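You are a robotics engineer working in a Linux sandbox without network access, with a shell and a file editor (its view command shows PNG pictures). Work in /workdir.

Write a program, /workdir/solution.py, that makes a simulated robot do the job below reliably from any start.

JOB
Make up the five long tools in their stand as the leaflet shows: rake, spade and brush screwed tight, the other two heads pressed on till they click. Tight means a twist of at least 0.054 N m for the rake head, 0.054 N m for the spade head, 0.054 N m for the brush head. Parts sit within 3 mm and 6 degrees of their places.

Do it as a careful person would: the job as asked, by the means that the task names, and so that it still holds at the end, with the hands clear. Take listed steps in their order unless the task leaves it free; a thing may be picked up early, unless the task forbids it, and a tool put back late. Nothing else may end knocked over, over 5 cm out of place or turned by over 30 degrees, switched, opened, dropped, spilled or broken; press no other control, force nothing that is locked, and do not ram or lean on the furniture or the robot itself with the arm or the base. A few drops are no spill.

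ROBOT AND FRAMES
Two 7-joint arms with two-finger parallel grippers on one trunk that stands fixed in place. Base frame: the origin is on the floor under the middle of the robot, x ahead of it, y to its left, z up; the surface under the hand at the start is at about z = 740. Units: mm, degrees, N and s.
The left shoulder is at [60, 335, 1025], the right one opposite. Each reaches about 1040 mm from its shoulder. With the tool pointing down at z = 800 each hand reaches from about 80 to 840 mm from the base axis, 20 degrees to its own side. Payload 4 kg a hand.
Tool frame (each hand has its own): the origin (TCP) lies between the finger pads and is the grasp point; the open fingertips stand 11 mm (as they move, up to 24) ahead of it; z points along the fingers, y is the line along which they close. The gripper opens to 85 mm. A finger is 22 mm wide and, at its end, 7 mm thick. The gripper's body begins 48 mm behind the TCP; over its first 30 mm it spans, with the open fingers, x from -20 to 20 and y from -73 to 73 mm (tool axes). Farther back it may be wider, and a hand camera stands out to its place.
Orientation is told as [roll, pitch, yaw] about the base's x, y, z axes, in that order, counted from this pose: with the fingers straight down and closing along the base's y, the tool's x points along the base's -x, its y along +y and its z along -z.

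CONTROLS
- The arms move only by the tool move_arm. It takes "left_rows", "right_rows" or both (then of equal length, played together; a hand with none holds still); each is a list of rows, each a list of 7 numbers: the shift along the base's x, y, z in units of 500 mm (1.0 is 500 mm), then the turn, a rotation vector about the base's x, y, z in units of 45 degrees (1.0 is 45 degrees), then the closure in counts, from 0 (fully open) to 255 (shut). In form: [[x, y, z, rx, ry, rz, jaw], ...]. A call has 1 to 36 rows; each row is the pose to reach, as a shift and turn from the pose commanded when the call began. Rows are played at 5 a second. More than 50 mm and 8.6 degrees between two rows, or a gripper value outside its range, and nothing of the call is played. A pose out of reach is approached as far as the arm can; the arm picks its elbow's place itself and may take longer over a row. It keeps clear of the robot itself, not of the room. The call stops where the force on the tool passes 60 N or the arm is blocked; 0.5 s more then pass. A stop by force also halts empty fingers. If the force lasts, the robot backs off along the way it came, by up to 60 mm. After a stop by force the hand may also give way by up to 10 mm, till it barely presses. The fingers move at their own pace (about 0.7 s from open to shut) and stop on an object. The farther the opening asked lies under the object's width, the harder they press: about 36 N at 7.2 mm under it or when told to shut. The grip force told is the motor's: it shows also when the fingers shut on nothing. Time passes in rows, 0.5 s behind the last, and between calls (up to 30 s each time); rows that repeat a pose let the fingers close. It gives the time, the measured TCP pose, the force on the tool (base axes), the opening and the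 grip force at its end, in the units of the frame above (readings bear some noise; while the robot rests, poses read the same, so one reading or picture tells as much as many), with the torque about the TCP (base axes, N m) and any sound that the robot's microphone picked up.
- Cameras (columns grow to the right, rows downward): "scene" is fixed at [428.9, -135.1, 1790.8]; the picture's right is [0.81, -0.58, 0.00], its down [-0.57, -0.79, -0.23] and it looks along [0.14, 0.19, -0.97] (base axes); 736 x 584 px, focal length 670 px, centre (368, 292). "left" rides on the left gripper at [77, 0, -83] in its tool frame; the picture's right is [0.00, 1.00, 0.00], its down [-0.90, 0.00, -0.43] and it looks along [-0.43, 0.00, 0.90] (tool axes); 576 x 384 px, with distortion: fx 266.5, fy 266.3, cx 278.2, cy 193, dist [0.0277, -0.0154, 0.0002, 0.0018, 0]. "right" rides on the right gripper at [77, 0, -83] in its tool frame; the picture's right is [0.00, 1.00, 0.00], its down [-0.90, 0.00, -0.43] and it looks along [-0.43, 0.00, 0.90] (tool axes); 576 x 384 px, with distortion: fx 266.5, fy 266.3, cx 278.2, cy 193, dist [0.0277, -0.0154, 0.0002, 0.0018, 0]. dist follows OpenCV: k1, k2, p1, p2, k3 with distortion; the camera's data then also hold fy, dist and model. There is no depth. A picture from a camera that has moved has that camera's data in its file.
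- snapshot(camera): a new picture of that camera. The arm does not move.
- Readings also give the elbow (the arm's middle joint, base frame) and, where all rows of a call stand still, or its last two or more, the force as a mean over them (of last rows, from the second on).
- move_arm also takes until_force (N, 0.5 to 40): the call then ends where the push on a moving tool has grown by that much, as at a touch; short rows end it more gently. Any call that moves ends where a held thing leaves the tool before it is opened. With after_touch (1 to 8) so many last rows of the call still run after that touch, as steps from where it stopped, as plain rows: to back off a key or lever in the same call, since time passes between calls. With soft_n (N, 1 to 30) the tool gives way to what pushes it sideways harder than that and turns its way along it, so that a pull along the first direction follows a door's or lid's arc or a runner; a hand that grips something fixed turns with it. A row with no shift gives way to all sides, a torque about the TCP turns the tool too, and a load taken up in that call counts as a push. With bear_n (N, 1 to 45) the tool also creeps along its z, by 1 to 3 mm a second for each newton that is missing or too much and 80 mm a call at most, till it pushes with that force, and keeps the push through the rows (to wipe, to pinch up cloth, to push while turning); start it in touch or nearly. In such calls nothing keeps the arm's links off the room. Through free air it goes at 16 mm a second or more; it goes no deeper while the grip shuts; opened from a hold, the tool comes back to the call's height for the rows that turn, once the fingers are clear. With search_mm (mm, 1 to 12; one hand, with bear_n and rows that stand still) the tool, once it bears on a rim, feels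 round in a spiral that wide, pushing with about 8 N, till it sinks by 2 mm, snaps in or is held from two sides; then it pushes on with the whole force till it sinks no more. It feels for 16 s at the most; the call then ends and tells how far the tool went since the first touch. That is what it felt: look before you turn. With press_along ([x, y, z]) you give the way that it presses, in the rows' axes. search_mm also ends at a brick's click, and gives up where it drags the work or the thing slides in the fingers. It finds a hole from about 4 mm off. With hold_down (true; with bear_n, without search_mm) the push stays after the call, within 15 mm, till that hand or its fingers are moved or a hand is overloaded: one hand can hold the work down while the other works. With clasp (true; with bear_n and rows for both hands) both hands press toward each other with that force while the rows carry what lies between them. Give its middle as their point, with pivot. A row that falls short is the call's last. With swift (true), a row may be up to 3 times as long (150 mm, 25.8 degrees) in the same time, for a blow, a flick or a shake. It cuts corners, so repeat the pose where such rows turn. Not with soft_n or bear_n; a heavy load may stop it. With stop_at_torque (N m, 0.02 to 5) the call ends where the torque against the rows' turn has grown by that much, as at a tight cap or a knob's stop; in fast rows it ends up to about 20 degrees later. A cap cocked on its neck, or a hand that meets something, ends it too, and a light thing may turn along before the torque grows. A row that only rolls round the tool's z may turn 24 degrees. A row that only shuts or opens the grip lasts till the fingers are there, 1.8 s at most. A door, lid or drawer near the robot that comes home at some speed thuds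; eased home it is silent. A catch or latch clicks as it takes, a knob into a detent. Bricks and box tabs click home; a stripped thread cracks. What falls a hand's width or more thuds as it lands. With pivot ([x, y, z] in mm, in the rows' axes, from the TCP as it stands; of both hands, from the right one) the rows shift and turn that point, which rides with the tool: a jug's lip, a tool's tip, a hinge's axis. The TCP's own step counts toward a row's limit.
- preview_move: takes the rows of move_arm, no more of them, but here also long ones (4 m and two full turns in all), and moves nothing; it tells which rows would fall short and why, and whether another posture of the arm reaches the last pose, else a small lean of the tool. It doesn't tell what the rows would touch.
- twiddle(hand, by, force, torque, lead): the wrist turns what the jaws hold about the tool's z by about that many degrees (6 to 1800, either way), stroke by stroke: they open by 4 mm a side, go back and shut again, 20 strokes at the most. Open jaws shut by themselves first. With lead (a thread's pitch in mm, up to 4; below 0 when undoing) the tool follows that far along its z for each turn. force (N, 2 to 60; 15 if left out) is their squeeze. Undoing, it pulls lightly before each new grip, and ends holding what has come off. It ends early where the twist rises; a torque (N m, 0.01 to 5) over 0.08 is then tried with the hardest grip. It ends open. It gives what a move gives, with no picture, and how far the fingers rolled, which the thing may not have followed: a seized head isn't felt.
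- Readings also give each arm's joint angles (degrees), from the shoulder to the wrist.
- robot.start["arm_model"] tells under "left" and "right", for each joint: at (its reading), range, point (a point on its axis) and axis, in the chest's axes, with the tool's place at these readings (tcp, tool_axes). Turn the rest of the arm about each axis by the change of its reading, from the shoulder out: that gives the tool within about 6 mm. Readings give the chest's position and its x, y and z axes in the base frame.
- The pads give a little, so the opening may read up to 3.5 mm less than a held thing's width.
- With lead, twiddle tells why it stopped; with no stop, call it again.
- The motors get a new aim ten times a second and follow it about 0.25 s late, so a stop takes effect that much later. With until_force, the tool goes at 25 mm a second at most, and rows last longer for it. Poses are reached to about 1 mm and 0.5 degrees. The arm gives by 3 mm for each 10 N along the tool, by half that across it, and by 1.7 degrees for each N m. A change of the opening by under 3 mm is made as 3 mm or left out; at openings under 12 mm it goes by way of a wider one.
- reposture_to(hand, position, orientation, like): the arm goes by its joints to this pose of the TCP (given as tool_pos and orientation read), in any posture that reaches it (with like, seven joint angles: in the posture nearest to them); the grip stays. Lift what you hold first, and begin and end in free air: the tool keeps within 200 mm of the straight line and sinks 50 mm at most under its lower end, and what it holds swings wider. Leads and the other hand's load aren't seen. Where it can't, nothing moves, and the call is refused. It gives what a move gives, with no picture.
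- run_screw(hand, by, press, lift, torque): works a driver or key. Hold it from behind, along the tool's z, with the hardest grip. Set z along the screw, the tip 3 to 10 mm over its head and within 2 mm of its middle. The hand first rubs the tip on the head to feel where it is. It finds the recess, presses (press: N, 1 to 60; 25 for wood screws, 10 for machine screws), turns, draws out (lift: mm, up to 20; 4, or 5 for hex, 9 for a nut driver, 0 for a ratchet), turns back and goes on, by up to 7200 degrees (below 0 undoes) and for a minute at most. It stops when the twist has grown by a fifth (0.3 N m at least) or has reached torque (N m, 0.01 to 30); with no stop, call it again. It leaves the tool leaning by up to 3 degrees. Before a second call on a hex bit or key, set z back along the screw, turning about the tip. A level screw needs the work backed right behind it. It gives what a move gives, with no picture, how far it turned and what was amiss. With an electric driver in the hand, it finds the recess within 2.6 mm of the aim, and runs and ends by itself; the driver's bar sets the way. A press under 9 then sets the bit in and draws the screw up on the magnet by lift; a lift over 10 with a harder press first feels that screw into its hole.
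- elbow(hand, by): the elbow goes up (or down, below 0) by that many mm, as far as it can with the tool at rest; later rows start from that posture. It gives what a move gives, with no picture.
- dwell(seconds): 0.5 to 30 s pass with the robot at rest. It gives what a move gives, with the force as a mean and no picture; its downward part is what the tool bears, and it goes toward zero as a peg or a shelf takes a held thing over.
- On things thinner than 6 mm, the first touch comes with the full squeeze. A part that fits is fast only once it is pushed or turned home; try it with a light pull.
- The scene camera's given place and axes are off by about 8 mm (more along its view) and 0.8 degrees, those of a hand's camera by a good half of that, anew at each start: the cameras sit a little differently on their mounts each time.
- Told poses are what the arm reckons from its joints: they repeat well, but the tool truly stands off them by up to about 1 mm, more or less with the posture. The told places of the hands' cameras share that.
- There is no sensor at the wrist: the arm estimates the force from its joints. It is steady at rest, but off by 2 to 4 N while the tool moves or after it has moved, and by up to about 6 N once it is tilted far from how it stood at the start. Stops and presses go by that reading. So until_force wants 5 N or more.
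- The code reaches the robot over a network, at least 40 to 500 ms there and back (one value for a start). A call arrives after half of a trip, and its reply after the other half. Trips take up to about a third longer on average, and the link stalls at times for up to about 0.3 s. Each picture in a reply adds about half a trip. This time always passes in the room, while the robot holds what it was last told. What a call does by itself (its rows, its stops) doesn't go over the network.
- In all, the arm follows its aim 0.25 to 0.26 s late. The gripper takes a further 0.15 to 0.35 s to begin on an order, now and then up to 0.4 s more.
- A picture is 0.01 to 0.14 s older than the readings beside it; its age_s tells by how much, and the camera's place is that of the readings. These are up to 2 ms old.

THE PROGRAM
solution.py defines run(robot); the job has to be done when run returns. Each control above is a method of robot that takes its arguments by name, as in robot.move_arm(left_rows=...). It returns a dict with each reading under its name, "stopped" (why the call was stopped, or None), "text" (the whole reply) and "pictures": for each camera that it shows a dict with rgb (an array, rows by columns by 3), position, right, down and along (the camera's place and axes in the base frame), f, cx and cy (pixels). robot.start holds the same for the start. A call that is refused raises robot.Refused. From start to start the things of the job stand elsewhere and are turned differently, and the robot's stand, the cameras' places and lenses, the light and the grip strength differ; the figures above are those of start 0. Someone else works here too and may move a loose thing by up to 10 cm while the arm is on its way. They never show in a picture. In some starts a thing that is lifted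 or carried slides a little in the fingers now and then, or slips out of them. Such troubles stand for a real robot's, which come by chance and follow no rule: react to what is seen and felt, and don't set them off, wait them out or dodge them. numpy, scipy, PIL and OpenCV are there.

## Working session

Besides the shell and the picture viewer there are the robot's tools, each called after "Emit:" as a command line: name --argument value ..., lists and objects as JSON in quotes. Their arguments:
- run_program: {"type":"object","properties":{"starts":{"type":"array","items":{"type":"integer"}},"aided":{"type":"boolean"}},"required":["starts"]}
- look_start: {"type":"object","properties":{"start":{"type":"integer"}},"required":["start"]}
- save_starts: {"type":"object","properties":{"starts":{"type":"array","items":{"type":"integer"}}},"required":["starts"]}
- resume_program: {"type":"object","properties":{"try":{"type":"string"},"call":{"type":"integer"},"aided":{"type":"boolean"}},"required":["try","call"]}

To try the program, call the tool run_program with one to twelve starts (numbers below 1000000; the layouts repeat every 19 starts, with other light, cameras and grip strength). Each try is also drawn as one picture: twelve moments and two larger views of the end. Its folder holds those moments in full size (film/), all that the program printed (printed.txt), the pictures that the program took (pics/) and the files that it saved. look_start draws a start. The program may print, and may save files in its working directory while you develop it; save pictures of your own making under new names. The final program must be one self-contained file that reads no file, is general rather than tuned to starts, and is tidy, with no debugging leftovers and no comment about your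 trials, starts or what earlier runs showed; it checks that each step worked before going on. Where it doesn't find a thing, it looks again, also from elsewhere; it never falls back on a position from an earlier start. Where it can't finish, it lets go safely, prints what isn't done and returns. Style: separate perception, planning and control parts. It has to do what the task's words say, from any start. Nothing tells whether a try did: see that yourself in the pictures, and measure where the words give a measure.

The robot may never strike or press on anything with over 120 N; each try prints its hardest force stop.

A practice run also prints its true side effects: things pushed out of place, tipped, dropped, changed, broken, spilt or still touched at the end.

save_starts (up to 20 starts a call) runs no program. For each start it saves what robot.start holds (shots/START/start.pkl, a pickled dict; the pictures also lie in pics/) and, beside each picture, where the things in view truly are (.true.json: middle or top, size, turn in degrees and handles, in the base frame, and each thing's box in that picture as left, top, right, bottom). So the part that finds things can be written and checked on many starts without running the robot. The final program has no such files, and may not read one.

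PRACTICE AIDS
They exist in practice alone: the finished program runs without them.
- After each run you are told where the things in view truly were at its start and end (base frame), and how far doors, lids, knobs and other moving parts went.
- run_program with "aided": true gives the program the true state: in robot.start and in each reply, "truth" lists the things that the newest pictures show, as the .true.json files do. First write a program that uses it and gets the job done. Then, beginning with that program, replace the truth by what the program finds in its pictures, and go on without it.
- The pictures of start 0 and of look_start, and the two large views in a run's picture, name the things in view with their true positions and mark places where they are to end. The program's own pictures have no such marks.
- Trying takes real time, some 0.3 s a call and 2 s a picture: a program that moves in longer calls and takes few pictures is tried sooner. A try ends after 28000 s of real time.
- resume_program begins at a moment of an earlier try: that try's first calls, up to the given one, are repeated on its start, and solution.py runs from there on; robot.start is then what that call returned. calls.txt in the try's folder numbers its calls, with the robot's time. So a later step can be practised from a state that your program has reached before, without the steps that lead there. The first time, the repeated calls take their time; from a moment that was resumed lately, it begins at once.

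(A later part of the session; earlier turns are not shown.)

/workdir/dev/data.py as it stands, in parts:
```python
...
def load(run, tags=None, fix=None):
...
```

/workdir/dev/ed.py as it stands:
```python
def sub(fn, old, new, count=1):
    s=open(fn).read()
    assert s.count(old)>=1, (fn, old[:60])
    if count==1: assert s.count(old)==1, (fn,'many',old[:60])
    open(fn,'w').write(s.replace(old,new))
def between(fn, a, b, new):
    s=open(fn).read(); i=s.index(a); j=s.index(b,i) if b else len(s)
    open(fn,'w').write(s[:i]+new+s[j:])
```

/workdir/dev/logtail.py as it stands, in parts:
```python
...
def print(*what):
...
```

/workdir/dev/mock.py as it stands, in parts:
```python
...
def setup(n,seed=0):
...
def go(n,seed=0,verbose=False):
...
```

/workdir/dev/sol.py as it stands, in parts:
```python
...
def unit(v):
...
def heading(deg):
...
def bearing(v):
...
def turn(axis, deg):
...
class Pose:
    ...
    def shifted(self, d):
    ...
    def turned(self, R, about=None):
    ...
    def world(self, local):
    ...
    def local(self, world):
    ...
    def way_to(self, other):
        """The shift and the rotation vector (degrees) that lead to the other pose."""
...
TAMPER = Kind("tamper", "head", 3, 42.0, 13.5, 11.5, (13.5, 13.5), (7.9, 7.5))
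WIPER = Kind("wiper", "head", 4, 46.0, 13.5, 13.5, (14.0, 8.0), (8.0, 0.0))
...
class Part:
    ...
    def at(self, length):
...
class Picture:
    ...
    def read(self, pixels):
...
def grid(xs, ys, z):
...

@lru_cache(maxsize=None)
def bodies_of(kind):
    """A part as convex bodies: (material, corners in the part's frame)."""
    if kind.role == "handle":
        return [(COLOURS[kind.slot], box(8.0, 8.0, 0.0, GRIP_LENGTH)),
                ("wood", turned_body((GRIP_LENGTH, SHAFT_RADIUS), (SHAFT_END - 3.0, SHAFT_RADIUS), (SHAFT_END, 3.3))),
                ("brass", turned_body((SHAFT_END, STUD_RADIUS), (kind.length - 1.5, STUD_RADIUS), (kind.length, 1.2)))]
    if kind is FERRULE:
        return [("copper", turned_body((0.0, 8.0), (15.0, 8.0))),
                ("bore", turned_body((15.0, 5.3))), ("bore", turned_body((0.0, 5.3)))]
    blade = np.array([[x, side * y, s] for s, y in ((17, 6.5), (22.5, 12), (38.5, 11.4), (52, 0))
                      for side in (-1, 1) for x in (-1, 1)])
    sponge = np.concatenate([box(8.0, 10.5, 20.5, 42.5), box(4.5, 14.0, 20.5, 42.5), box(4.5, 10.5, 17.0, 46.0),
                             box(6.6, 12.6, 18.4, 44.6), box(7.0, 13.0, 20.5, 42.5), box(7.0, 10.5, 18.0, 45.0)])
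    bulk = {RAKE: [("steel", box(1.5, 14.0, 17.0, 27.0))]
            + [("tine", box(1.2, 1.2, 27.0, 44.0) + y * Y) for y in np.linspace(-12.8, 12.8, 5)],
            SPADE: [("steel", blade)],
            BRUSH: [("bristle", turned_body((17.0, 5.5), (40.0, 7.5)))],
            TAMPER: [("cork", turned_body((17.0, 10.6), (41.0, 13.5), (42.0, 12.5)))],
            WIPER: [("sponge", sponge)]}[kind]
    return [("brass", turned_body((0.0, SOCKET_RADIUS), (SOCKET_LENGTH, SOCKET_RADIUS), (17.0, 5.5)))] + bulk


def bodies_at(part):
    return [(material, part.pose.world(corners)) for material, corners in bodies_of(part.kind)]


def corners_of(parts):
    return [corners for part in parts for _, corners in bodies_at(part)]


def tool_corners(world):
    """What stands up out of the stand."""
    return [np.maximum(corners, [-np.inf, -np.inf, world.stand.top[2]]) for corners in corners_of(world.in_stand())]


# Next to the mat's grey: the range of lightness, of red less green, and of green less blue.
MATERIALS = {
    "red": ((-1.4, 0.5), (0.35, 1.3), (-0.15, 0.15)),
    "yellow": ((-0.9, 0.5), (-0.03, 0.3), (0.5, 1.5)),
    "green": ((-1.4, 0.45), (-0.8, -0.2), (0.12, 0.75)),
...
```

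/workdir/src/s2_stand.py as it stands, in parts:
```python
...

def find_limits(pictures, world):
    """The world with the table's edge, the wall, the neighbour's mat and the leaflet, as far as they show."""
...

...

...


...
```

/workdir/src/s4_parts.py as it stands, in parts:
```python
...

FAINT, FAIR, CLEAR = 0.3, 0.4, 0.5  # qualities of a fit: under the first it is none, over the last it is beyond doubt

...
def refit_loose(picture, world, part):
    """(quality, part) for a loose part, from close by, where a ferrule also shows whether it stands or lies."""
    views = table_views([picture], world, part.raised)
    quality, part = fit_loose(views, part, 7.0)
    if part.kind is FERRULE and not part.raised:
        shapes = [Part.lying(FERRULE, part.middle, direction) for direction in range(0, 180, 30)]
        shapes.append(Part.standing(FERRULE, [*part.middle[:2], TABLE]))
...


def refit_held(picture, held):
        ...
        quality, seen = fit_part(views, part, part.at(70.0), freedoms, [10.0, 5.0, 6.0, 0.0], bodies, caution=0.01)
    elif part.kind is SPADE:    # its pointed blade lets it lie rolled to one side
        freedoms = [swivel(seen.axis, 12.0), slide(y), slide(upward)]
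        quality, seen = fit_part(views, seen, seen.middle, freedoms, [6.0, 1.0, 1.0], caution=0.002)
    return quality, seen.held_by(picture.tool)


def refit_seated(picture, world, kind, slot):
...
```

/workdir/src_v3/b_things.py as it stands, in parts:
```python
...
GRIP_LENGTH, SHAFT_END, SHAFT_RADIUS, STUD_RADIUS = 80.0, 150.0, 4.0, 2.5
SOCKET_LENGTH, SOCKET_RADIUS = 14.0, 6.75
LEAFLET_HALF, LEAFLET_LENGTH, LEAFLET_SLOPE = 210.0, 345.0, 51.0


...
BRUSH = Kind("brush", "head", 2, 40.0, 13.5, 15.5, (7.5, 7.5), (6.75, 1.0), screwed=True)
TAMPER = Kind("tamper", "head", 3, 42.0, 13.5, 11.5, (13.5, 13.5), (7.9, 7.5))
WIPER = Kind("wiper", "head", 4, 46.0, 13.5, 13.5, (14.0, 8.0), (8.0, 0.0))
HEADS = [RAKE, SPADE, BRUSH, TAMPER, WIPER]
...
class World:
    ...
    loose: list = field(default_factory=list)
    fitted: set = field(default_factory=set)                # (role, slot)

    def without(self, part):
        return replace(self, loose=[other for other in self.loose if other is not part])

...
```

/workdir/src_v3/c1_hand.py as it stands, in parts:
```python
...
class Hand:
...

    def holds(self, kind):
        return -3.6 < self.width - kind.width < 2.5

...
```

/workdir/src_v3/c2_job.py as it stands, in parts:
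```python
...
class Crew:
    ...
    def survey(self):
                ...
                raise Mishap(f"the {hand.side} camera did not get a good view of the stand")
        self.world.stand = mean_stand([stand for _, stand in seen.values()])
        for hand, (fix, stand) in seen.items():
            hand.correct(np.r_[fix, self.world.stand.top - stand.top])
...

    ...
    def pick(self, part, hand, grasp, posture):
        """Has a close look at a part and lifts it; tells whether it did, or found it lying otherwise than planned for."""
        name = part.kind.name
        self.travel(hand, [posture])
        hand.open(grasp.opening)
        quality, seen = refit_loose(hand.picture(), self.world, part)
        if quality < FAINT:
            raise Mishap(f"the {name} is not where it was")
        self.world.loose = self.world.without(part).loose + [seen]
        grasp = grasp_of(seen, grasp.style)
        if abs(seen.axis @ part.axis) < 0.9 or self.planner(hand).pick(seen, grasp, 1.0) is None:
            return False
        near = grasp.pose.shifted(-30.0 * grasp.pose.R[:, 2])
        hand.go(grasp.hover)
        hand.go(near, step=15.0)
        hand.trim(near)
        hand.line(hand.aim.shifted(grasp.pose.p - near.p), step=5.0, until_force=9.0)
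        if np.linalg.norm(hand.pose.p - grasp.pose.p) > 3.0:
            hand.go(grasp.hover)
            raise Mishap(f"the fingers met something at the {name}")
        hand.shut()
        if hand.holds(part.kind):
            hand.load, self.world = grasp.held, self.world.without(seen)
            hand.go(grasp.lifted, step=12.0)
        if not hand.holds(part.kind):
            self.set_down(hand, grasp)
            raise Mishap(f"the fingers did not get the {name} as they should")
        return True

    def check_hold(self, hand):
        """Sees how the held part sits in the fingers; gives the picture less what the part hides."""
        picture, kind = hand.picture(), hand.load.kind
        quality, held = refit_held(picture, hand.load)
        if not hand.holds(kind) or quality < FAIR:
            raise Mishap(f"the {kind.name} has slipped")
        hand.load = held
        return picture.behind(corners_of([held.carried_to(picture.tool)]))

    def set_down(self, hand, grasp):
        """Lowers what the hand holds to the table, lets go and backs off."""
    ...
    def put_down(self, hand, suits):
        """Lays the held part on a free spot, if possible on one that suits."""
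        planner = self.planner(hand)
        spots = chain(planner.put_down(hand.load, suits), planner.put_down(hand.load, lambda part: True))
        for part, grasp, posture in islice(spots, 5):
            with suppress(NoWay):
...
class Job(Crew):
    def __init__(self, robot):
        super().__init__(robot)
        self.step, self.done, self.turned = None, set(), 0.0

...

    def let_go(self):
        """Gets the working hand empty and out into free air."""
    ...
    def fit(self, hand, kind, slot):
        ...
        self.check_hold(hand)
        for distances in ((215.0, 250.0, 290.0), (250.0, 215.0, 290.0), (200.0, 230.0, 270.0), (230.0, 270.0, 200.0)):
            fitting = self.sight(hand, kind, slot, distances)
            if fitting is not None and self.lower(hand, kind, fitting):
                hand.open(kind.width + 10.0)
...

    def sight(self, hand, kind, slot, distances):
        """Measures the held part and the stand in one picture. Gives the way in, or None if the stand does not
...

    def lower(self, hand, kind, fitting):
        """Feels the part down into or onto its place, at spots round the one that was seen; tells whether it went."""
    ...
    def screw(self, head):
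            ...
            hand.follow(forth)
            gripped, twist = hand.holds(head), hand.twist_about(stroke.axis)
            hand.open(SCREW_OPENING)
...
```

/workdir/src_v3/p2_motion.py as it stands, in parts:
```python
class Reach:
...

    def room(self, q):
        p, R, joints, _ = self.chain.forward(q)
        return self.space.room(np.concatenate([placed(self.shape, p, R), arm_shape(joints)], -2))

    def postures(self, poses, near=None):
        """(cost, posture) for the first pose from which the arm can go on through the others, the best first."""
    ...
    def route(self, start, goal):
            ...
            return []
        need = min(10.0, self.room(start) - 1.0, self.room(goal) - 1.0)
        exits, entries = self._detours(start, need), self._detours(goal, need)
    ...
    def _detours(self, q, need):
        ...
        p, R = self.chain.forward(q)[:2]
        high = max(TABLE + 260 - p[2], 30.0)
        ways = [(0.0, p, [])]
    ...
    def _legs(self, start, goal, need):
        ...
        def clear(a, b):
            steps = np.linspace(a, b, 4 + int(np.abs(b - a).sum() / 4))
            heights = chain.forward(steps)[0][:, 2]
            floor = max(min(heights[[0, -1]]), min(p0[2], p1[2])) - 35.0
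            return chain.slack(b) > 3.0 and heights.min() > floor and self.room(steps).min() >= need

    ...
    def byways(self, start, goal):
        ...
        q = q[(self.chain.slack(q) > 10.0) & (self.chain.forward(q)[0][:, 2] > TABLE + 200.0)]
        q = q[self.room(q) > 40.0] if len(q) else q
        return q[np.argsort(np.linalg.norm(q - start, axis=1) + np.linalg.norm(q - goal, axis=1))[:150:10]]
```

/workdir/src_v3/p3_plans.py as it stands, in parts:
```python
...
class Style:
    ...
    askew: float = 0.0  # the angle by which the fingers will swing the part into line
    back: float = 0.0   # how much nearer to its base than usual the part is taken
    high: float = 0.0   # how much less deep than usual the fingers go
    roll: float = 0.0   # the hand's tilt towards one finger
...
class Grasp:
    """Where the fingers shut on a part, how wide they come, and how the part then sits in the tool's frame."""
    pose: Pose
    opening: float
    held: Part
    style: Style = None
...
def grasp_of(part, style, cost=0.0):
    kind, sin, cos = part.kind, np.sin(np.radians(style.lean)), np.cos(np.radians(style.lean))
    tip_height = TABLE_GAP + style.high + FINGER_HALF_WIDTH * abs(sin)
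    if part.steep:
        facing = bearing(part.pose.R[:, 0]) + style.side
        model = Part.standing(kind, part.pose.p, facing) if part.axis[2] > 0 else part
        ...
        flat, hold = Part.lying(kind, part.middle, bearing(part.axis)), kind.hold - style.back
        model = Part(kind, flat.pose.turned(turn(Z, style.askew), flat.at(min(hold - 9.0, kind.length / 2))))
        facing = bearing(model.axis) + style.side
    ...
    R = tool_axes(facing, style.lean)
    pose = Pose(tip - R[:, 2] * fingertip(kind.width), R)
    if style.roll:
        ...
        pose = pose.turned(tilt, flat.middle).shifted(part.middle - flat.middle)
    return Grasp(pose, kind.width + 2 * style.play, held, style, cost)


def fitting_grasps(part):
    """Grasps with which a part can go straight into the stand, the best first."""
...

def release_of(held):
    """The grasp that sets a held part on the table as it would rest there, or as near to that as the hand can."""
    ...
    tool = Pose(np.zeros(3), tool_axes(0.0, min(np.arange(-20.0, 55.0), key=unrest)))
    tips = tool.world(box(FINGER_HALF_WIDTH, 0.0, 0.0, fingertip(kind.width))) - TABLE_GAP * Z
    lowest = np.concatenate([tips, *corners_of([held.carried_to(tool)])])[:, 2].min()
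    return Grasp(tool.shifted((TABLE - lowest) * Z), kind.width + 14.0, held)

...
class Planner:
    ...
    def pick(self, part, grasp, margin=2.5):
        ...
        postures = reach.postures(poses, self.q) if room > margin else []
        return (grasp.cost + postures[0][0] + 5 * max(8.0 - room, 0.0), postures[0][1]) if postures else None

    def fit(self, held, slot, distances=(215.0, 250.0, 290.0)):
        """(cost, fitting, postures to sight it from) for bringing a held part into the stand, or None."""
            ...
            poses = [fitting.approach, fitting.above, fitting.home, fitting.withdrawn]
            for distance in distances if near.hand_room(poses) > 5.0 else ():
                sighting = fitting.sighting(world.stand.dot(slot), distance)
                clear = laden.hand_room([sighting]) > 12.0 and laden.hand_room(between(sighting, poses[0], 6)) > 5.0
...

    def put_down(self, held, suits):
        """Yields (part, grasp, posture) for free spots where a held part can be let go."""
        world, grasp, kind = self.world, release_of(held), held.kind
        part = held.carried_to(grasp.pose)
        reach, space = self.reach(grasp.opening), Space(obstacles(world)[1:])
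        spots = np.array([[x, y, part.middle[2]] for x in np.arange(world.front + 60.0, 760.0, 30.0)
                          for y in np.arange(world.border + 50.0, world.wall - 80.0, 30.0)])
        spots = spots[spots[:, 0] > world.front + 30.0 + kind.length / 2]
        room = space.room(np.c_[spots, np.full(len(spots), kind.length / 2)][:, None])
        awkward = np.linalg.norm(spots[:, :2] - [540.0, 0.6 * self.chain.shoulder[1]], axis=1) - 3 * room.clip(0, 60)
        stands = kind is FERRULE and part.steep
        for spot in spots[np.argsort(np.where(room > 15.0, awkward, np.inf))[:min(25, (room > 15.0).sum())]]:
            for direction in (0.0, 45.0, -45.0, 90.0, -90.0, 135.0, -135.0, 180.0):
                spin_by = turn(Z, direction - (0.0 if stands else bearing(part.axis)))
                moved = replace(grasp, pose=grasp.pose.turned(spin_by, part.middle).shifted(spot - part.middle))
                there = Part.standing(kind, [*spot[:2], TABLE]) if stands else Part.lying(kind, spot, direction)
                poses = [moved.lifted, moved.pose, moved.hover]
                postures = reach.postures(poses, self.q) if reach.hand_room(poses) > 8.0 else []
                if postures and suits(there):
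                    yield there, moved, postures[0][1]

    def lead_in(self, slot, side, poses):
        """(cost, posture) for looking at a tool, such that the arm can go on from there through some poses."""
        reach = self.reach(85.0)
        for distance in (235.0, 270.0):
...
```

```bash
cd /workdir/src; PYTHONPATH=../dev python - <<'E'
from ed import *
# ---- spade roll
between('s4_parts.py','''    elif part.kind is SPADE:''','''    return quality, seen.held_by(picture.tool)''','''    elif part.kind is SPADE:
        flat = np.c_[unit(np.cross(y, seen.axis)), unit(y - y @ seen.axis * seen.axis), seen.axis]
        rolled = [Part(SPADE, Pose(seen.pose.p, flat @ turn(Z, roll))) for roll in (-SPADE_ROLL, SPADE_ROLL)]
        quality, seen = max((fit_part(views, shape, shape.middle, [slide(y), slide(upward)], [2.0, 3.0], caution=0.005)
                             for shape in rolled), key=lambda fit: fit[0])
''')
sub('b_things.py','SOCKET_LENGTH, SOCKET_RADIUS = 14.0, 6.75\n','SOCKET_LENGTH, SOCKET_RADIUS = 14.0, 6.75\nSPADE_ROLL = 26.0       # its pointed blade makes it lie rolled to one side or the other\n')
sub('s4_parts.py','FAINT, FAIR, CLEAR = 0.3, 0.4, 0.5 ','FAINT, FAIR, CLEAR = 0.3, 0.35, 0.5 ')
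sub('b_things.py','42.0, 13.5, 11.5,','42.0, 13.5, 15.5,')
sub('b_things.py','46.0, 13.5, 13.5,','46.0, 13.5, 15.5,')
# ---- grasps
between('p3_plans.py','def fitting_grasps(part):','def release_of(held):','''@lru_cache(maxsize=None)
def suited(kind, style):
    """A style for a lying part, drawn back along a head's socket till the fingers miss its bulk. None if that
    leaves too little to hold, or if the open fingers would land on the part."""
    part = Part.lying(kind, np.zeros(2), 0.0)
    whole, bulk = Space(part_blocks(part)), Space(part_blocks(part)[-1:])
    for back in np.arange(8.0 if kind.role == "head" else 1.0):
        drawn_back = replace(style, back=style.back + back)
        grasp = grasp_of(part, drawn_back)
        wide, shut = (placed(hand_shape(round(opening)), grasp.pose.p, grasp.pose.R) for opening in (grasp.opening, kind.width))
        if whole.room(wide) > 1.5 and (kind.role != "head" or bulk.room(shut) > 0.5):
            return drawn_back
    return None


def grasps_in(part, styles, cost_of):
    """The grasps in those of the styles that suit a part, the best first."""
    styles = styles if part.steep else filter(None, (suited(part.kind, style) for style in styles))
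    return sorted((grasp_of(part, style, cost_of(style)) for style in styles), key=lambda grasp: grasp.cost)


def fitting_grasps(part):
    """Grasps with which a part can go straight into the stand."""
    if part.raised:
        return []
    if part.steep:
        leans = (38.0, 46.0, 54.0, 33.0)
        styles = [Style(side, lean, play) for lean in leans for side in np.arange(0.0, 360.0, 15.0) for play in (7.0, 4.0)]
    else:   # upright fingers reach deepest round a head's thin socket
        leans = (0.0, -5.0, -12.0, -19.0) if part.kind.role == "head" else (-12.0, -5.0, -19.0)
        styles = [Style(0.0, lean, play, askew) for lean in leans for play in (6.0, 4.0)
                  for askew in ((0.0, 180.0) if part.kind is FERRULE else (0.0,))]
    weight = 3.0 if part.kind.role == "head" else 1.0
    return grasps_in(part, styles, lambda style: weight * abs(style.lean - leans[0]) + 4 * (7.0 - style.play))


def moving_grasps(part):
    """Grasps that only have to bring a part to a better spot on the table."""
    spare = 2.0 if part.raised else 0.0     # its height is less well known
    if part.steep:
        leans = (12.0, -12.0, 25.0, 38.0, 52.0) if part.axis[2] > 0 else (-12.0, -25.0, -38.0)
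        styles = [Style(side, lean, play, high=spare + high) for lean in leans for side in np.arange(0.0, 360.0, 20.0)
                  for play, high in ((7.0, 0.0), (4.0, 0.0), (4.0, 2.0))]
    else:
        styles = [Style(side, lean, play, askew, back, spare + high, roll)
                  for lean in (0.0, 12.0, -12.0, 25.0, 38.0, 52.0) for side in (0.0, 180.0)
                  for askew in (0.0, 15.0, -15.0, 30.0, -30.0)
                  for play, high, roll in ((11.0, 0.0, 0.0), (6.0, 0.0, 0.0), (6.0, 2.0, 0.0), (5.0, 3.0, 12.0), (5.0, 3.0, -12.0))
                  for back in ((0.0, 20.0, 38.0) if part.kind.role == "handle" else (0.0,))]
    return grasps_in(part, styles, lambda style: abs(style.lean) / 4 + 20 * style.back / part.kind.hold + abs(style.askew)
                     + abs(style.roll) + 3 * (11.0 - style.play) + 5 * style.high)


''')
# ---- put down
between('p3_plans.py','''        reach, space = self.reach(grasp.opening), Space(obstacles(world)[1:])''','''    def lead_in(''','''        reach, space = self.reach(grasp.opening), Space(obstacles(world)[1:])
        stands, choices = kind is FERRULE and part.steep, []
        spots = grid(np.arange(world.front + 50.0, 780.0, 30.0), np.arange(world.border + 40.0, world.wall - 60.0, 30.0), 0.0)
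        spots = spots.reshape(-1, 3)
        for direction in np.arange(-135.0, 181.0, 45.0):
            shape = usual_shapes(kind)[1] if stands else Part.lying(kind, np.zeros(2), direction)
            spheres = placed(part_shape(shape), spots, np.eye(3))
            room = np.minimum(space.room(spheres), spheres[..., 0].min(axis=1) - world.front - 20.0)
            costs = np.linalg.norm(spots[:, :2] - [540.0, 0.6 * self.chain.shoulder[1]], axis=1) - 4 * room.clip(0, 50)
            choices += [(costs[i] + abs(direction) / 2, direction, Part(kind, shape.pose.shifted(spots[i])))
                        for i in np.flatnonzero(room > 10.0)]
        for _, direction, there in sorted(choices, key=lambda choice: choice[0])[:200]:
            spin_by = turn(Z, direction - (0.0 if stands else bearing(part.axis)))
            moved = replace(grasp, pose=grasp.pose.turned(spin_by, part.middle).shifted((there.middle - part.middle) * [1, 1, 0]))
            poses = [moved.lifted, moved.pose, moved.hover]
            postures = reach.postures(poses, self.q) if reach.hand_room(poses) > 8.0 else []
            if postures and suits(there):
                yield there, moved, postures[0][1]

''')
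# ---- sighting aside
sub('p3_plans.py','def fit(self, held, slot, distances=(215.0, 250.0, 290.0)):','def fit(self, held, slot, aside=0.0):')
sub('p3_plans.py','''            for distance in distances if near.hand_room(poses) > 5.0 else ():
                sighting = fitting.sighting(world.stand.dot(slot), distance)''','''            for distance in (215.0, 250.0, 290.0) if near.hand_room(poses) > 5.0 else ():
                sighting = fitting.sighting(world.stand.dot(slot) + aside * heading(world.stand.yaw), distance)''')
# ---- routes
between('p2_motion.py','''        need = min(10.0, self.room(start) - 1.0, self.room(goal) - 1.0)''','''        high = max(TABLE + 260''','''        if self.room(goal) < 1.0:
            return None
        exits, entries = self._detours(start), self._detours(goal)
        ways = sorted(((a + b + np.linalg.norm(pa - pb), i, j) for i, (a, pa, _) in enumerate(exits)
                       for j, (b, pb, _) in enumerate(entries)))
        for _, i, j in ways:
            a, b = exits[i][2], entries[j][2]
            ends = np.array([a[-1] if a else start, b[-1] if b else goal])
            middle = self._legs(*ends, np.clip(self.room(ends).min() - 1.0, 7.0, 10.0))
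            if middle is not None:
                return a + middle + (b[-2::-1] + [goal] if b else [])
        return None

    def _detours(self, q):
        """(length, end, legs) of the clear ways from a posture up and back into more open air."""
        (p, R, _, _), need = self.chain.forward(q), min(10.0, self.room(q) - 1.0)
''')
sub('p2_motion.py','4 + int(np.abs(b - a).sum() / 4))','4 + int(np.abs(b - a).sum() / 4 + np.linalg.norm(p1 - p0) / count / 25))')
E
grep -n "usual_shapes" *.py | head; cat ../dev/mock.py
```

```text
p3_plans.py:325:            shape = usual_shapes(kind)[1] if stands else Part.lying(kind, np.zeros(2), direction)
s4_parts.py:93:def usual_shapes(kind):
s4_parts.py:100:    shapes = [Part(kind, shape.pose.shifted(STAND_HEIGHT * Z)) for shape in usual_shapes(kind)]
s4_parts.py:179:    shapes = [shape for kind in kinds for shape in usual_shapes(kind)]
import sol, pickle, json, glob, sys, time, traceback
from sol import *
exec(open('/workdir/dev/truthw.py').read())
WORLDS=pickle.load(open('/workdir/dev/worlds.pkl','rb'))
def undump(d): return Part([k for k in HANDLES+HEADS+[FERRULE] if k.name==d[0]][0], Pose(d[1], d[2]))
def setup(n,seed=0):
    rng=np.random.default_rng(n+100*seed); w=WORLDS[n]
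    start=pickle.load(open(f'/workdir/shots/{n}/start.pkl','rb'))
    st=Stand(*w['stand']); loose=[undump(d) for d in w['loose']]; lim=dict(zip(('front','wall','border','leaflet'),w['limits']))
    if seed:   # shuffle the small parts among their places and turn them anyhow
        small=[p for p in loose if p.kind.role!='handle']; places=[small[i].middle for i in rng.permutation(len(small))]
        loose=[p for p in loose if p.kind.role=='handle']+[Part.standing(FERRULE,[*m[:2],TABLE]) if p.kind is FERRULE else Part.lying(p.kind,m,rng.uniform(0,360)) for p,m in zip(small,places)]
    return start,st,loose,lim
class R:
    class Refused(Exception): pass
def go(n,seed=0,verbose=False):
    start,st,loose,lim=setup(n,seed); robot=R(); robot.start=start; T=dict(t=0.0,ev=[])
    def _play(h,rows,goal,**o):
        q,ok=h.chain.settle(T.get('q'+h.side,h.q),goal,30); T['t']+=0.2*len(rows)+0.8
        if (not ok or h.chain.slack(q)<0) and T['ev'][-1:]!=['UNREACH']: T['ev'].append('UNREACH')
        h.q=q;h.pose=h.aim=goal;h.width=h.opening if h.jaw<255 else T['w']; return dict(stopped=None)
    def swing(h,q): T['t']+=np.abs(q-h.q).max()/20+1; h.q=T['q'+h.side]=q;h.pose=h.aim=Pose(*h.chain.forward(q)[:2]);return True
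    class Pic:
        def __init__(s,h): s.tool=h.pose
        def correct(s,f): pass
        def behind(s,*a): return s
    Hand._play=_play;Hand.swing=swing;Hand.picture=lambda h:Pic(h);Hand.twist_about=lambda h,a:0.2*(h.jaw==255)
    sol.find_stand=lambda p:st; sol.calibrate=lambda p,s:(np.zeros(6),s); sol.find_limits=lambda p,w:replace(w,**lim)
    def fp(p,w,wanted,fallen):
        if not T.get('seen'): T['seen']=1; return [(0.7,x) for x in loose]
        return [(0.7,x) for x in w.loose]
    sol.find_parts=fp; sol.refit_stand=lambda p,w:w.stand; sol.refit_held=lambda p,h:(0.7,h)
    def rl(p,w,part): T['w']=part.kind.width; return 0.7,part
    sol.refit_loose=rl; sol.refit_seated=lambda p,w,k,s:(0.6,0.0) if (k.role,s) in w.fitted else (0,0)
    class J(Job):
        def lower(s,h,k,f): h.go(f.home); return True
        def pick(s,part,h,g,q): T['ev'].append(f"{part.kind.name[:3]}:{h.side[0]}"+(f"{g.style.lean:.0f}" if g.style.lean not in (-12,38) else '')); return Job.pick(s,part,h,g,q)
        def put_down(s,h,f): T['ev'].append('DOWN'); Job.put_down(s,h,f)
        def screw(s,k): T['w']=13.5; p=s.best(lambda pl:pl.screwing(k)); T['ev'].append(f'scr:{p and p[0].side[0]}{p and p[1].angle:.0f}' if p else 'NOSCREW'); Job.screw(s,k)
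    t0=time.time(); sol.print=lambda *a:T['ev'].append(' '.join(map(str,a)))
    try: J(robot).run()
    except Exception: traceback.print_exc()
    print(n,len(loose),'sim %d cpu %d'%(T['t'],time.time()-t0),' '.join(T['ev']).replace('Setback: ','!').replace('All five tools are made up.','OK')[:330],flush=True)
if __name__=='__main__':
    for n in map(int,sys.argv[2:]): go(n,int(sys.argv[1]))
```

```bash
cd /workdir/src; PYTHONPATH=../dev python - <<'E'
from ed import *
sub('b_things.py','''    fitted: set = field(default_factory=set)                # (role, slot)
''','''    fitted: set = field(default_factory=set)                # (role, slot)
    missed: list = field(default_factory=list)              # (kind, side, lean) of each grasp that came to nothing
''')
sub('p3_plans.py','''        return (grasp.cost + postures[0][0] + 5 * max(8.0 - room, 0.0), postures[0][1]) if postures else None''',
'''        doubt = 5 * max(8.0 - room, 0.0) + 40 * self.world.missed.count((part.kind, grasp.style.side, grasp.style.lean))
        return (grasp.cost + postures[0][0] + doubt, postures[0][1]) if postures else None''')
sub('s4_parts.py','''    views = table_views([picture], world, part.raised)
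    quality, part = fit_loose(views, part, 7.0)''','''    views = table_views([picture], world, part.raised)
    if not part.raised and not part.steep:
        part = Part.lying(part.kind, part.middle, bearing(part.axis))
    quality, part = fit_loose(views, part, 7.0)''')
sub('s2_stand.py','''def find_limits(pictures, world):''','''def recover_stand(picture, world):
    """The stand's place if it has been moved but still shows in a picture, else None."""
    stand = find_stand([picture])
    return stand and refit_stand([picture], replace(world, stand=stand))


def find_limits(pictures, world):''')
sub('c2_job.py','''        self.world.stand = mean_stand([stand for _, stand in seen.values()])
''','''        if np.linalg.norm(seen[self.left][1].top - seen[self.right][1].top) > 12.0:
            raise Mishap("the two cameras do not agree on the stand")
        self.world.stand = mean_stand([stand for _, stand in seen.values()])
''')
between('c2_job.py','''        name = part.kind.name
        self.travel(hand, [posture])''','''    def check_hold(self, hand):''','''        name = part.kind.name
        hand.open(grasp.opening)
        self.travel(hand, [posture])
        quality, seen = refit_loose(hand.picture(), self.world, part)
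        if quality < FAINT:
            raise Mishap(f"the {name} is not where it was")
        self.world.loose = self.world.without(part).loose + [seen]
        grasp = grasp_of(seen, grasp.style)
        if abs(seen.axis @ part.axis) < 0.9 or self.planner(hand).pick(seen, grasp, 1.0) is None:
            return False
        hand.go(grasp.hover)
        if self.reach_for(hand, grasp):
            hand.shut()
            if hand.holds(part.kind):
                hand.load = grasp.held
                hand.go(grasp.lifted, step=12.0)
                if hand.holds(part.kind):
                    self.world = self.world.without(seen)
                    return True
        self.world.missed.append((part.kind, grasp.style.side, grasp.style.lean))
        self.set_down(hand, grasp)
        raise Mishap(f"the fingers did not get the {name} as they should")

    @staticmethod
    def reach_for(hand, grasp):
        """Brings the open fingers gently round a part; tells whether they got there."""
        near = grasp.pose.shifted(-30.0 * grasp.pose.R[:, 2])
        for _ in range(2):
            hand.go(near, step=15.0)
            hand.trim(near)
            hand.line(hand.aim.shifted(grasp.pose.p - near.p), step=5.0, until_force=9.0)
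            if np.linalg.norm(hand.pose.p - grasp.pose.p) < 3.0:
                return True
        hand.go(near, step=15.0)
        return False

''')
between('c2_job.py','''        self.step, self.done, self.turned = None, set(), 0.0''','''    def let_go(self):''','''        self.step, self.done, self.turned, self.upset = None, set(), 0.0, False

    def run(self):
        try:
            self.persist(self.survey, self.let_go, 4)
            with suppress(GivenUp):
                self.persist(self.clear_the_way, self.take_stock, 4)
            for panel in LEAFLET:
                self.persist(partial(self.work_through, panel), self.take_stock, 12)
        except GivenUp:
            print("Giving up.")
        finally:
            self.finish()

    def persist(self, action, recover, tries):
        """Does something; after each mishap it recovers and goes on, unless the same one keeps coming back."""
        setbacks = []
        while len(setbacks) < tries and setbacks[-4:] != setbacks[-1:] * 4 or not setbacks:
            try:
                if self.upset:
                    recover()
                    self.upset = False
                return action()
            except Mishap as mishap:
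                print(f"Setback: {mishap}.")
                setbacks.append(str(mishap))
                self.upset = True
        raise GivenUp

''')
between('c2_job.py','''        for distances in ((215.0''','''            if fitting is not None and self.lower''','''        for aside in (0.0, 25.0, -25.0, 0.0):
            fitting = self.sight(hand, kind, slot, aside)
''')
between('c2_job.py','''    def sight(self, hand, kind, slot, distances):''','''    def lower(self, hand, kind, fitting):''','''    def sight(self, hand, kind, slot, aside):
        """Measures the held part and the stand in one picture. Gives the way in, or None if the stand is not
        where it was or the part has slid so far that the way has to be planned anew."""
        planned, plan = hand.load, self.planner(hand).fit(hand.load, slot, aside)
        if plan is None:
            raise Mishap(f"the {kind.name} cannot be fitted as it is held")
        self.travel(hand, plan[2])
        picture = self.check_hold(hand)
        stand = refit_stand([picture], self.world)
        self.world.stand = stand or recover_stand(picture, self.world) or self.world.stand
        if stand is None or np.linalg.norm(planned.pose.way_to(hand.load.pose), axis=1).max() > 10.0:
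            return None
        return Fitting.of(hand.load, stand.seated(kind, slot), plan[1].swing)

''')
E
cd ../dev; python build.py logtail
python - <<'E'
import re
s=open('mock.py').read()
s=s.replace("sol.refit_held=lambda p,h:(0.7,h)","sol.refit_held=lambda p,h:(0.7,rolled(h,n))")
s=s.replace("class R:","""def rolled(h,n):
    if h.kind is not SPADE or abs(h.pose.R[1,1])<0.99: return h
    return Part(SPADE,Pose(h.pose.p,h.pose.R@turn(Z,26*(1 if (n+int(sys.argv[1]))%2 else -1))))
class R:""")
open('mock.py','w').write(s)
E
(python mock.py 0 0 1 2 3 4 5 6 7 8 9 > m0.txt 2>&1 & python mock.py 0 10 11 12 13 14 15 16 17 18 > m1.txt 2>&1; wait); cat m0.txt m1.txt | sed 's/\(red\|yel\|gre\|blu\|whi\|fer\):[lr] //g'
```

```text
2319 lines
0 15 sim 1094 cpu 14 rak:r0 scr:r60 spa:r0 scr:r55 bru:r0 scr:r55 tam:r0 wip:r0 OK
1 15 sim 1077 cpu 14 rak:l0 scr:l80 spa:l0 scr:l55 bru:l0 scr:l55 tam:r0 wip:r0 OK
2 15 sim 1068 cpu 16 fer:r46 rak:r0 scr:l80 spa:r0 scr:r50 bru:r0 scr:r55 tam:r0 wip:r0 OK
3 15 sim 0 cpu 47 !the left arm found no way. !the left arm found no way. !the left arm found no way. !the left arm found no way. Giving up. Not done: the red handle at the red dot, the yellow handle at the yellow dot, the green handle at the green dot, the blue handle at the blue dot, the white handle at the white dot, the ferrule at the red dot
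4 15 sim 1164 cpu 16 tam:r25 DOWN wip:r0 DOWN fer:r46 rak:r0 scr:l80 spa:r0 scr:r55 bru:r0 scr:r55 tam:r0 wip:r0 OK
5 15 sim 0 cpu 38 !the left arm found no way. !the left arm found no way. !the left arm found no way. !the left arm found no way. Giving up. Not done: the red handle at the red dot, the yellow handle at the yellow dot, the green handle at the green dot, the blue handle at the blue dot, the white handle at the white dot, the ferrule at the red dot
6 15 sim 0 cpu 41 !the left arm found no way. !the left arm found no way. !the left arm found no way. !the left arm found no way. Giving up. Not done: the red handle at the red dot, the yellow handle at the yellow dot, the green handle at the green dot, the blue handle at the blue dot, the white handle at the white dot, the ferrule at the red dot
7 15 sim 1117 cpu 18 rak:r0 scr:r65 spa:r0 scr:r55 bru:r0 scr:r55 tam:r-5 wip:r0 OK
8 15 sim 0 cpu 52 !the left arm found no way. !the left arm found no way. !the left arm found no way. !the left arm found no way. Giving up. Not done: the red handle at the red dot, the yellow handle at the yellow dot, the green handle at the green dot, the blue handle at the blue dot, the white handle at the white dot, the ferrule at the red dot
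9 15 sim 1125 cpu 14 tam:r12 DOWN fer:l33 rak:r0 scr:r70 spa:r0 scr:r55 bru:r0 scr:r55 tam:r0 wip:r0 OK
10 15 sim 6 cpu 36 !the left arm found no way. !the left arm found no way. !the left arm found no way. !the left arm found no way. Giving up. Not done: the red handle at the red dot, the yellow handle at the yellow dot, the green handle at the green dot, the blue handle at the blue dot, the white handle at the white dot, the ferrule at the red dot
11 15 sim 1239 cpu 29 yel:l0 DOWN tam:r12 DOWN wip:l25 DOWN red:r-19 rak:r0 scr:l80 spa:r0 scr:r40 bru:r0 scr:r50 tam:r0 wip:l0 OK
12 15 sim 1191 cpu 16 fer:l33 rak:l0 scr:l80 spa:r0 scr:r55 bru:r0 scr:r55 tam:r0 !no hand can get at the wiper. !no hand can get at the wiper. !no hand can get at the wiper. !no hand can get at the wiper. Giving up. Not done: the wiper at the white dot.
13 15 sim 0 cpu 40 !the left arm found no way. !the left arm found no way. !the left arm found no way. !the left arm found no way. Giving up. Not done: the red handle at the red dot, the yellow handle at the yellow dot, the green handle at the green dot, the blue handle at the blue dot, the white handle at the white dot, the ferrule at the red dot
14 15 sim 1120 cpu 15 yel:r-5 rak:r0 scr:r55 spa:r0 scr:r55 bru:r0 scr:r55 tam:r0 wip:r0 OK
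15 15 sim 1107 cpu 15 rak:r12 DOWN fer:r46 rak:r0 scr:l80 spa:l-5 scr:l55 bru:r0 scr:r55 tam:r0 wip:r0 OK
16 15 sim 1099 cpu 15 fer:r46 rak:r0 scr:r60 spa:r0 scr:r55 bru:r0 scr:r55 tam:r0 wip:r0 OK
17 15 sim 1079 cpu 12 rak:r0 scr:r60 spa:r-5 scr:r55 bru:r0 scr:r55 tam:r0 wip:r0 OK
18 15 sim 1119 cpu 14 rak:r0 scr:r50 spa:r0 scr:r55 bru:r0 scr:r55 tam:r0 wip:r0 OK
```

```bash
cd /workdir/src; PYTHONPATH=../dev python - <<'E'
from ed import *
sub('p2_motion.py','''    def room(self, q):
        p, R, joints, _ = self.chain.forward(q)
        return self.space.room(np.concatenate([placed(self.shape, p, R), arm_shape(joints)], -2))
''','''    def room(self, q):
        """The room that the hand has, and that the rest of the arm has."""
        p, R, joints, _ = self.chain.forward(q)
        return np.stack([self.space.room(placed(self.shape, p, R)), self.space.room(arm_shape(joints))], -1)
''')
sub('p2_motion.py','if self.room(goal) < 1.0:','if self.room(goal)[0] < 1.0:')
sub('p2_motion.py','np.clip(self.room(ends).min() - 1.0, 7.0, 10.0))','np.clip(self.room(ends).min(axis=0) - 1.0, [7.0, -np.inf], 10.0))')
sub('p2_motion.py','min(10.0, self.room(q) - 1.0)','np.minimum(self.room(q) - 1.0, 10.0)')
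sub('p2_motion.py','self.room(steps).min() >= need','(self.room(steps) >= need).all()')
sub('p2_motion.py','q[self.room(q) > 40.0]','q[self.room(q).min(axis=1) > 40.0]')
E
cd ../dev; python build.py logtail; cat t30.py | head -30; python - <<'E'
from mock import *
np.set_printoptions(suppress=True,precision=1)
start,st,loose,lim=setup(12)
print(st.top,st.yaw,lim)
for p in loose:
    if p.kind.role!='handle': print(p.kind.name,st.pose.local(p.at(0))[:2],st.pose.local(p.at(p.kind.length))[:2])
E
python v1.py 2 028_start12:1,4
```

```text
2320 lines
from mock import *
from collections import Counter
n,seed,name=int(sys.argv[1]),int(sys.argv[2]),sys.argv[3]
start,st,loose,lim=setup(n,seed); robot=R(); robot.start=start
c=Crew(robot); c.world=World(stand=st,loose=loose,**lim)
for h in c.hands: h.q=c.rests[h]
part=[p for p in loose if p.kind.name.startswith(name)][0]
print(part.middle.round(),bearing(part.axis),'stand',st.top,st.yaw,lim, [(p.kind.name,p.middle.round()) for p in loose if p is not part and gap_between(p,part)<90])
for h in c.hands:
    pl=c.planner(h); rows=[]
    for g in moving_grasps(part):
        poses=[g.hover,g.pose,g.lifted]; s=min(h.chain.stretch(p) for p in poses)
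        reach=pl.reach(g.opening,world=c.world.without(part))
        ps=between(g.hover,g.pose,7)+between(g.pose,g.lifted,4)
        room=reach.hand_room(ps)
        B=obstacles(c.world.without(part))+pl.others
        worst=int(np.argmin([Reach(h.chain,[b],g.opening).hand_room(ps) for b in B]))
        rows.append((min(room,s-10),round(room,1),round(s),worst,len(reach.postures(poses)),list(vars(g.style).values())))
    for r in sorted(rows,key=lambda r:-r[0])[:5]: print(h.side,r[1:])
[686.3  84.8 782. ] -91.22121099963955 {'front': np.float64(419.0), 'wall': np.float64(627.0), 'border': np.float64(-242.0), 'leaflet': (array([854.3,  56. ]), np.float64(7.5), 220.0)}
ferrule [-322.6   95. ] [-322.6   95. ]
ferrule [-40.2  86.5] [-40.2  86.5]
ferrule [-166.8 -166.3] [-166.8 -166.3]
ferrule [-211.8 -212.2] [-211.8 -212.2]
ferrule [-274.7  -23.7] [-274.7  -23.7]
rake [ 222.7 -185.9] [ 214.3 -228.3]
spade [250.1 -73.6] [291.5 -43.3]
brush [203.3 -54.8] [196.1 -15.4]
tamper [232.9  43. ] [271.   26.2]
wiper [74.4 75.5] [112.2 101.8]
```

View /workdir/dev/a.png

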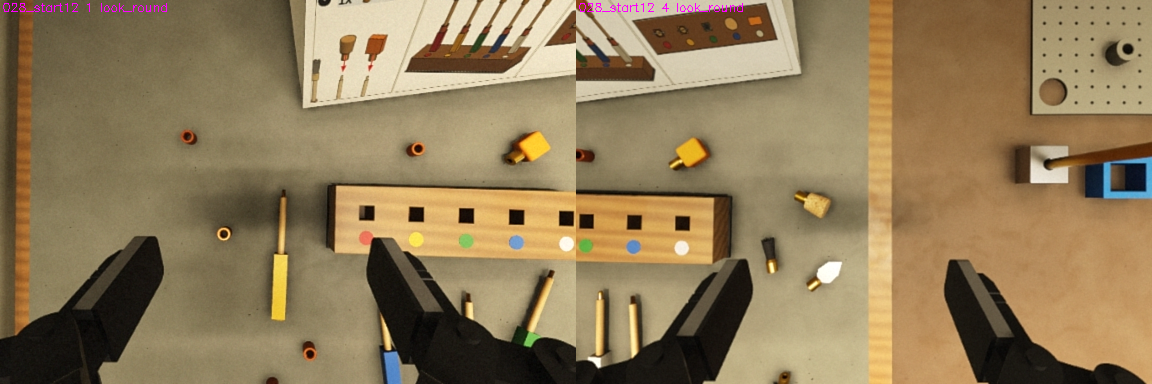

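```bash
cd /workdir/dev; python t30.py 12 0 wip | cut -c1-200 | sed 's/np.float64//g'
```

```text
[773. -10. 748.] -56.409764676140135 stand [686.3307958   84.84172813 782.        ] -91.22121099963955 {'front': (419.0), 'wall': (627.0), 'border': (-242.0), 'leaflet': 
left (2.4, 11, 28, 40, [0.0, 12.0, 6.0, 0.0, (1.0), 2.0, 0.0])
left (2.4, 11, 28, 40, [180.0, -12.0, 6.0, 0.0, (1.0), 2.0, 0.0])
left (0.5, 12, 28, 40, [0.0, 12.0, 6.0, 0.0, (1.0), 0.0, 0.0])
left (0.5, 12, 28, 40, [180.0, -12.0, 6.0, 0.0, (1.0), 0.0, 0.0])
left (-0.2, 23, 28, 32, [0.0, 12.0, 6.0, 15.0, (5.0), 2.0, 0.0])
right (-1.0, 21, 28, 40, [180.0, 25.0, 5.0, -15.0, (6.0), 3.0, 12.0])
right (-1.1, 10, 28, 0, [180.0, 38.0, 5.0, -15.0, (7.0), 3.0, 12.0])
right (-2.5, 13, 28, 40, [0.0, 0.0, 5.0, 15.0, (5.0), 3.0, 12.0])
right (-2.5, 13, 28, 40, [180.0, 0.0, 5.0, 15.0, (5.0), 3.0, 12.0])
right (-2.7, 23, 28, 40, [180.0, 12.0, 5.0, -15.0, (5.0), 3.0, 12.0])
```

```bash
cd /workdir/src; PYTHONPATH=../dev python - <<'E'
from ed import *
sub('p3_plans.py','''    back: float = 0.0   # how much nearer to its base than usual the part is taken
''','''    back: float = 0.0   # how much nearer to its base than usual the part is taken; below 0, a head goes by its bulk
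''')
sub('p3_plans.py','''    """Where the fingers shut on a part, how wide they come, and how the part then sits in the tool's frame."""
    pose: Pose
    opening: float
''','''    """Where the fingers take a part, how wide they are before and after, and how it then sits in the tool's frame."""
    pose: Pose
    opening: float
    width: float
''')
sub('p3_plans.py','''    tip_height = TABLE_GAP + style.high + FINGER_HALF_WIDTH * abs(sin)
''','''    tip_height = TABLE_GAP + style.high + FINGER_HALF_WIDTH * abs(sin)
    width = kind.width if style.back >= 0.0 else 2 * kind.bulk[0]
''')
sub('p3_plans.py','flat.at(min(hold - 9.0, kind.length / 2))','flat.at(min(hold - 9.0, kind.length - 7.5))')
sub('p3_plans.py','pose = Pose(tip - R[:, 2] * fingertip(kind.width), R)','pose = Pose(tip - R[:, 2] * fingertip(width), R)')
sub('p3_plans.py','return Grasp(pose, kind.width + 2 * style.play, held, style, cost)','return Grasp(pose, width + 2 * style.play, width, held, style, cost)')
between('p3_plans.py','''    for back in np.arange(8.0 if kind.role''','''    return None


def grasps_in''','''    by_socket = kind.role == "head" and style.back >= 0.0
    for back in np.arange(8.0 if by_socket else 1.0):
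        grasp = grasp_of(part, replace(style, back=style.back + back))
        wide, shut = (placed(hand_shape(round(opening)), grasp.pose.p, grasp.pose.R) for opening in (grasp.opening, grasp.width))
        if whole.room(wide) > 1.5 and (not by_socket or bulk.room(shut) > 0.5):
            return grasp.style
''')
sub('p3_plans.py','''        styles = [Style(side, lean, play, askew, back, spare + high, roll)
''','''        backs = (0.0, 20.0, 38.0) if part.kind.role == "handle" else (0.0, -27.0) if part.kind in (TAMPER, WIPER) else (0.0,)
        styles = [Style(side, lean, play, askew, back, spare + high, roll)
''')
sub('p3_plans.py','''
                  for back in ((0.0, 20.0, 38.0) if part.kind.role == "handle" else (0.0,))]''','''
                  for back in backs]''')
sub('p3_plans.py','20 * style.back / part.kind.hold','15 * abs(style.back) / part.kind.hold')
sub('p3_plans.py','def release_of(held):','def release_of(held, width):')
sub('p3_plans.py','0.0, 0.0, fingertip(kind.width))) - TABLE_GAP','0.0, 0.0, fingertip(width))) - TABLE_GAP')
sub('p3_plans.py','* Z), kind.width + 14.0, held)','* Z), width + 14.0, width, held)')
sub('p3_plans.py','def put_down(self, held, suits):','def put_down(self, held, width, suits):')
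sub('p3_plans.py','release_of(held), held.kind','release_of(held, width), held.kind')
sub('c1_hand.py','''    def holds(self, kind):
        return -3.6 < self.width - kind.width < 2.5''','''    def holds(self, width):
        return 0.73 * width < self.width < width + 2.5''')
sub('c2_job.py','hand.holds(part.kind)','hand.holds(grasp.width)',count=2)
sub('c2_job.py','hand.holds(kind)','hand.holds(kind.width)',count=2)
sub('c2_job.py','hand.holds(head)','hand.holds(head.width)')
sub('c2_job.py','''        planner = self.planner(hand)
        spots = chain(planner.put_down(hand.load, suits), planner.put_down(hand.load, lambda part: True))
        for part, grasp, posture in islice(spots, 5):''','''        spots = partial(self.planner(hand).put_down, hand.load, hand.width)
        for part, grasp, posture in islice(chain(spots(suits), spots(lambda part: True)), 5):''')
E
cd ../dev; python build.py logtail; sed -i "s/def pick(s,part,h,g,q): T\['ev'\]/def pick(s,part,h,g,q): T['gw']=g.width; T['ev']/; s/T\['w'\]=part.kind.width/T['w']=T['gw']/; s/if g.style.lean not in (-12,38) else '')/if g.style.lean not in (-12,38,0) else '')+('B' if g.style.back<0 else '')/" mock.py
(python mock.py 0 0 1 2 3 4 5 6 7 8 9 > m0.txt 2>&1 & python mock.py 0 10 11 12 13 14 15 16 17 18 > m1.txt 2>&1; wait); cat m0.txt m1.txt | sed 's/\(red\|yel\|gre\|blu\|whi\|fer\|rak\|spa\|bru\):[lr] //g'
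```

```text
2322 lines
0 15 sim 1094 cpu 13 scr:r60 scr:r55 scr:r55 tam:r wip:r OK
1 15 sim 1077 cpu 12 scr:l80 scr:l55 scr:l55 tam:r wip:r OK
2 15 sim 1068 cpu 13 fer:r46 scr:l80 scr:r50 scr:r55 tam:r wip:r OK
3 15 sim 1089 cpu 14 yel:r-5 fer:r46 fer:r46 scr:l80 scr:r50 scr:r55 tam:r wip:r OK
4 15 sim 1164 cpu 13 tam:r25 DOWN wip:rB DOWN fer:r46 scr:l80 scr:r55 scr:r55 tam:r wip:r OK
5 15 sim 1182 cpu 11 DOWN gre:l-5 scr:r50 scr:l55 scr:l55 tam:l wip:l OK
6 15 sim 1129 cpu 10 scr:l80 scr:l55 scr:l55 tam:l wip:r OK
7 15 sim 1117 cpu 13 scr:r65 scr:r55 scr:r55 tam:r-5 wip:r OK
8 15 sim 1200 cpu 14 DOWN yel:r-19 blu:r-5 fer:l46 scr:r35 scr:r45 scr:r55 tam:r wip:r OK
9 15 sim 1125 cpu 11 tam:r12 DOWN fer:l33 scr:r70 scr:r55 scr:r55 tam:r wip:r OK
10 15 sim 6 cpu 32 !the left arm found no way. !the left arm found no way. !the left arm found no way. !the left arm found no way. Giving up. Not done: the red handle at the red dot, the yellow handle at the yellow dot, the green handle at the green dot, the blue handle at the blue dot, the white handle at the white dot, the ferrule at the red dot
11 15 sim 1236 cpu 24 DOWN tam:r12 DOWN wip:l25 DOWN red:r-19 scr:l80 scr:r40 scr:r50 tam:r wip:l OK
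12 15 sim 1162 cpu 11 wip:l25B DOWN fer:l33 scr:l80 scr:r55 scr:r55 tam:r wip:l OK
13 15 sim 1180 cpu 10 DOWN scr:l65 scr:l55 scr:l55 tam:r wip:r OK
14 15 sim 1120 cpu 11 yel:r-5 scr:r55 scr:r55 scr:r55 tam:r wip:r OK
15 15 sim 1107 cpu 10 rak:r12 DOWN fer:r46 scr:l80 spa:l-5 scr:l55 scr:r55 tam:r wip:r OK
16 15 sim 1099 cpu 11 fer:r46 scr:r60 scr:r55 scr:r55 tam:r wip:r OK
17 15 sim 1079 cpu 10 scr:r60 spa:r-5 scr:r55 scr:r55 tam:r wip:r OK
18 15 sim 1119 cpu 11 scr:r50 scr:r55 scr:r55 tam:r wip:r OK
```

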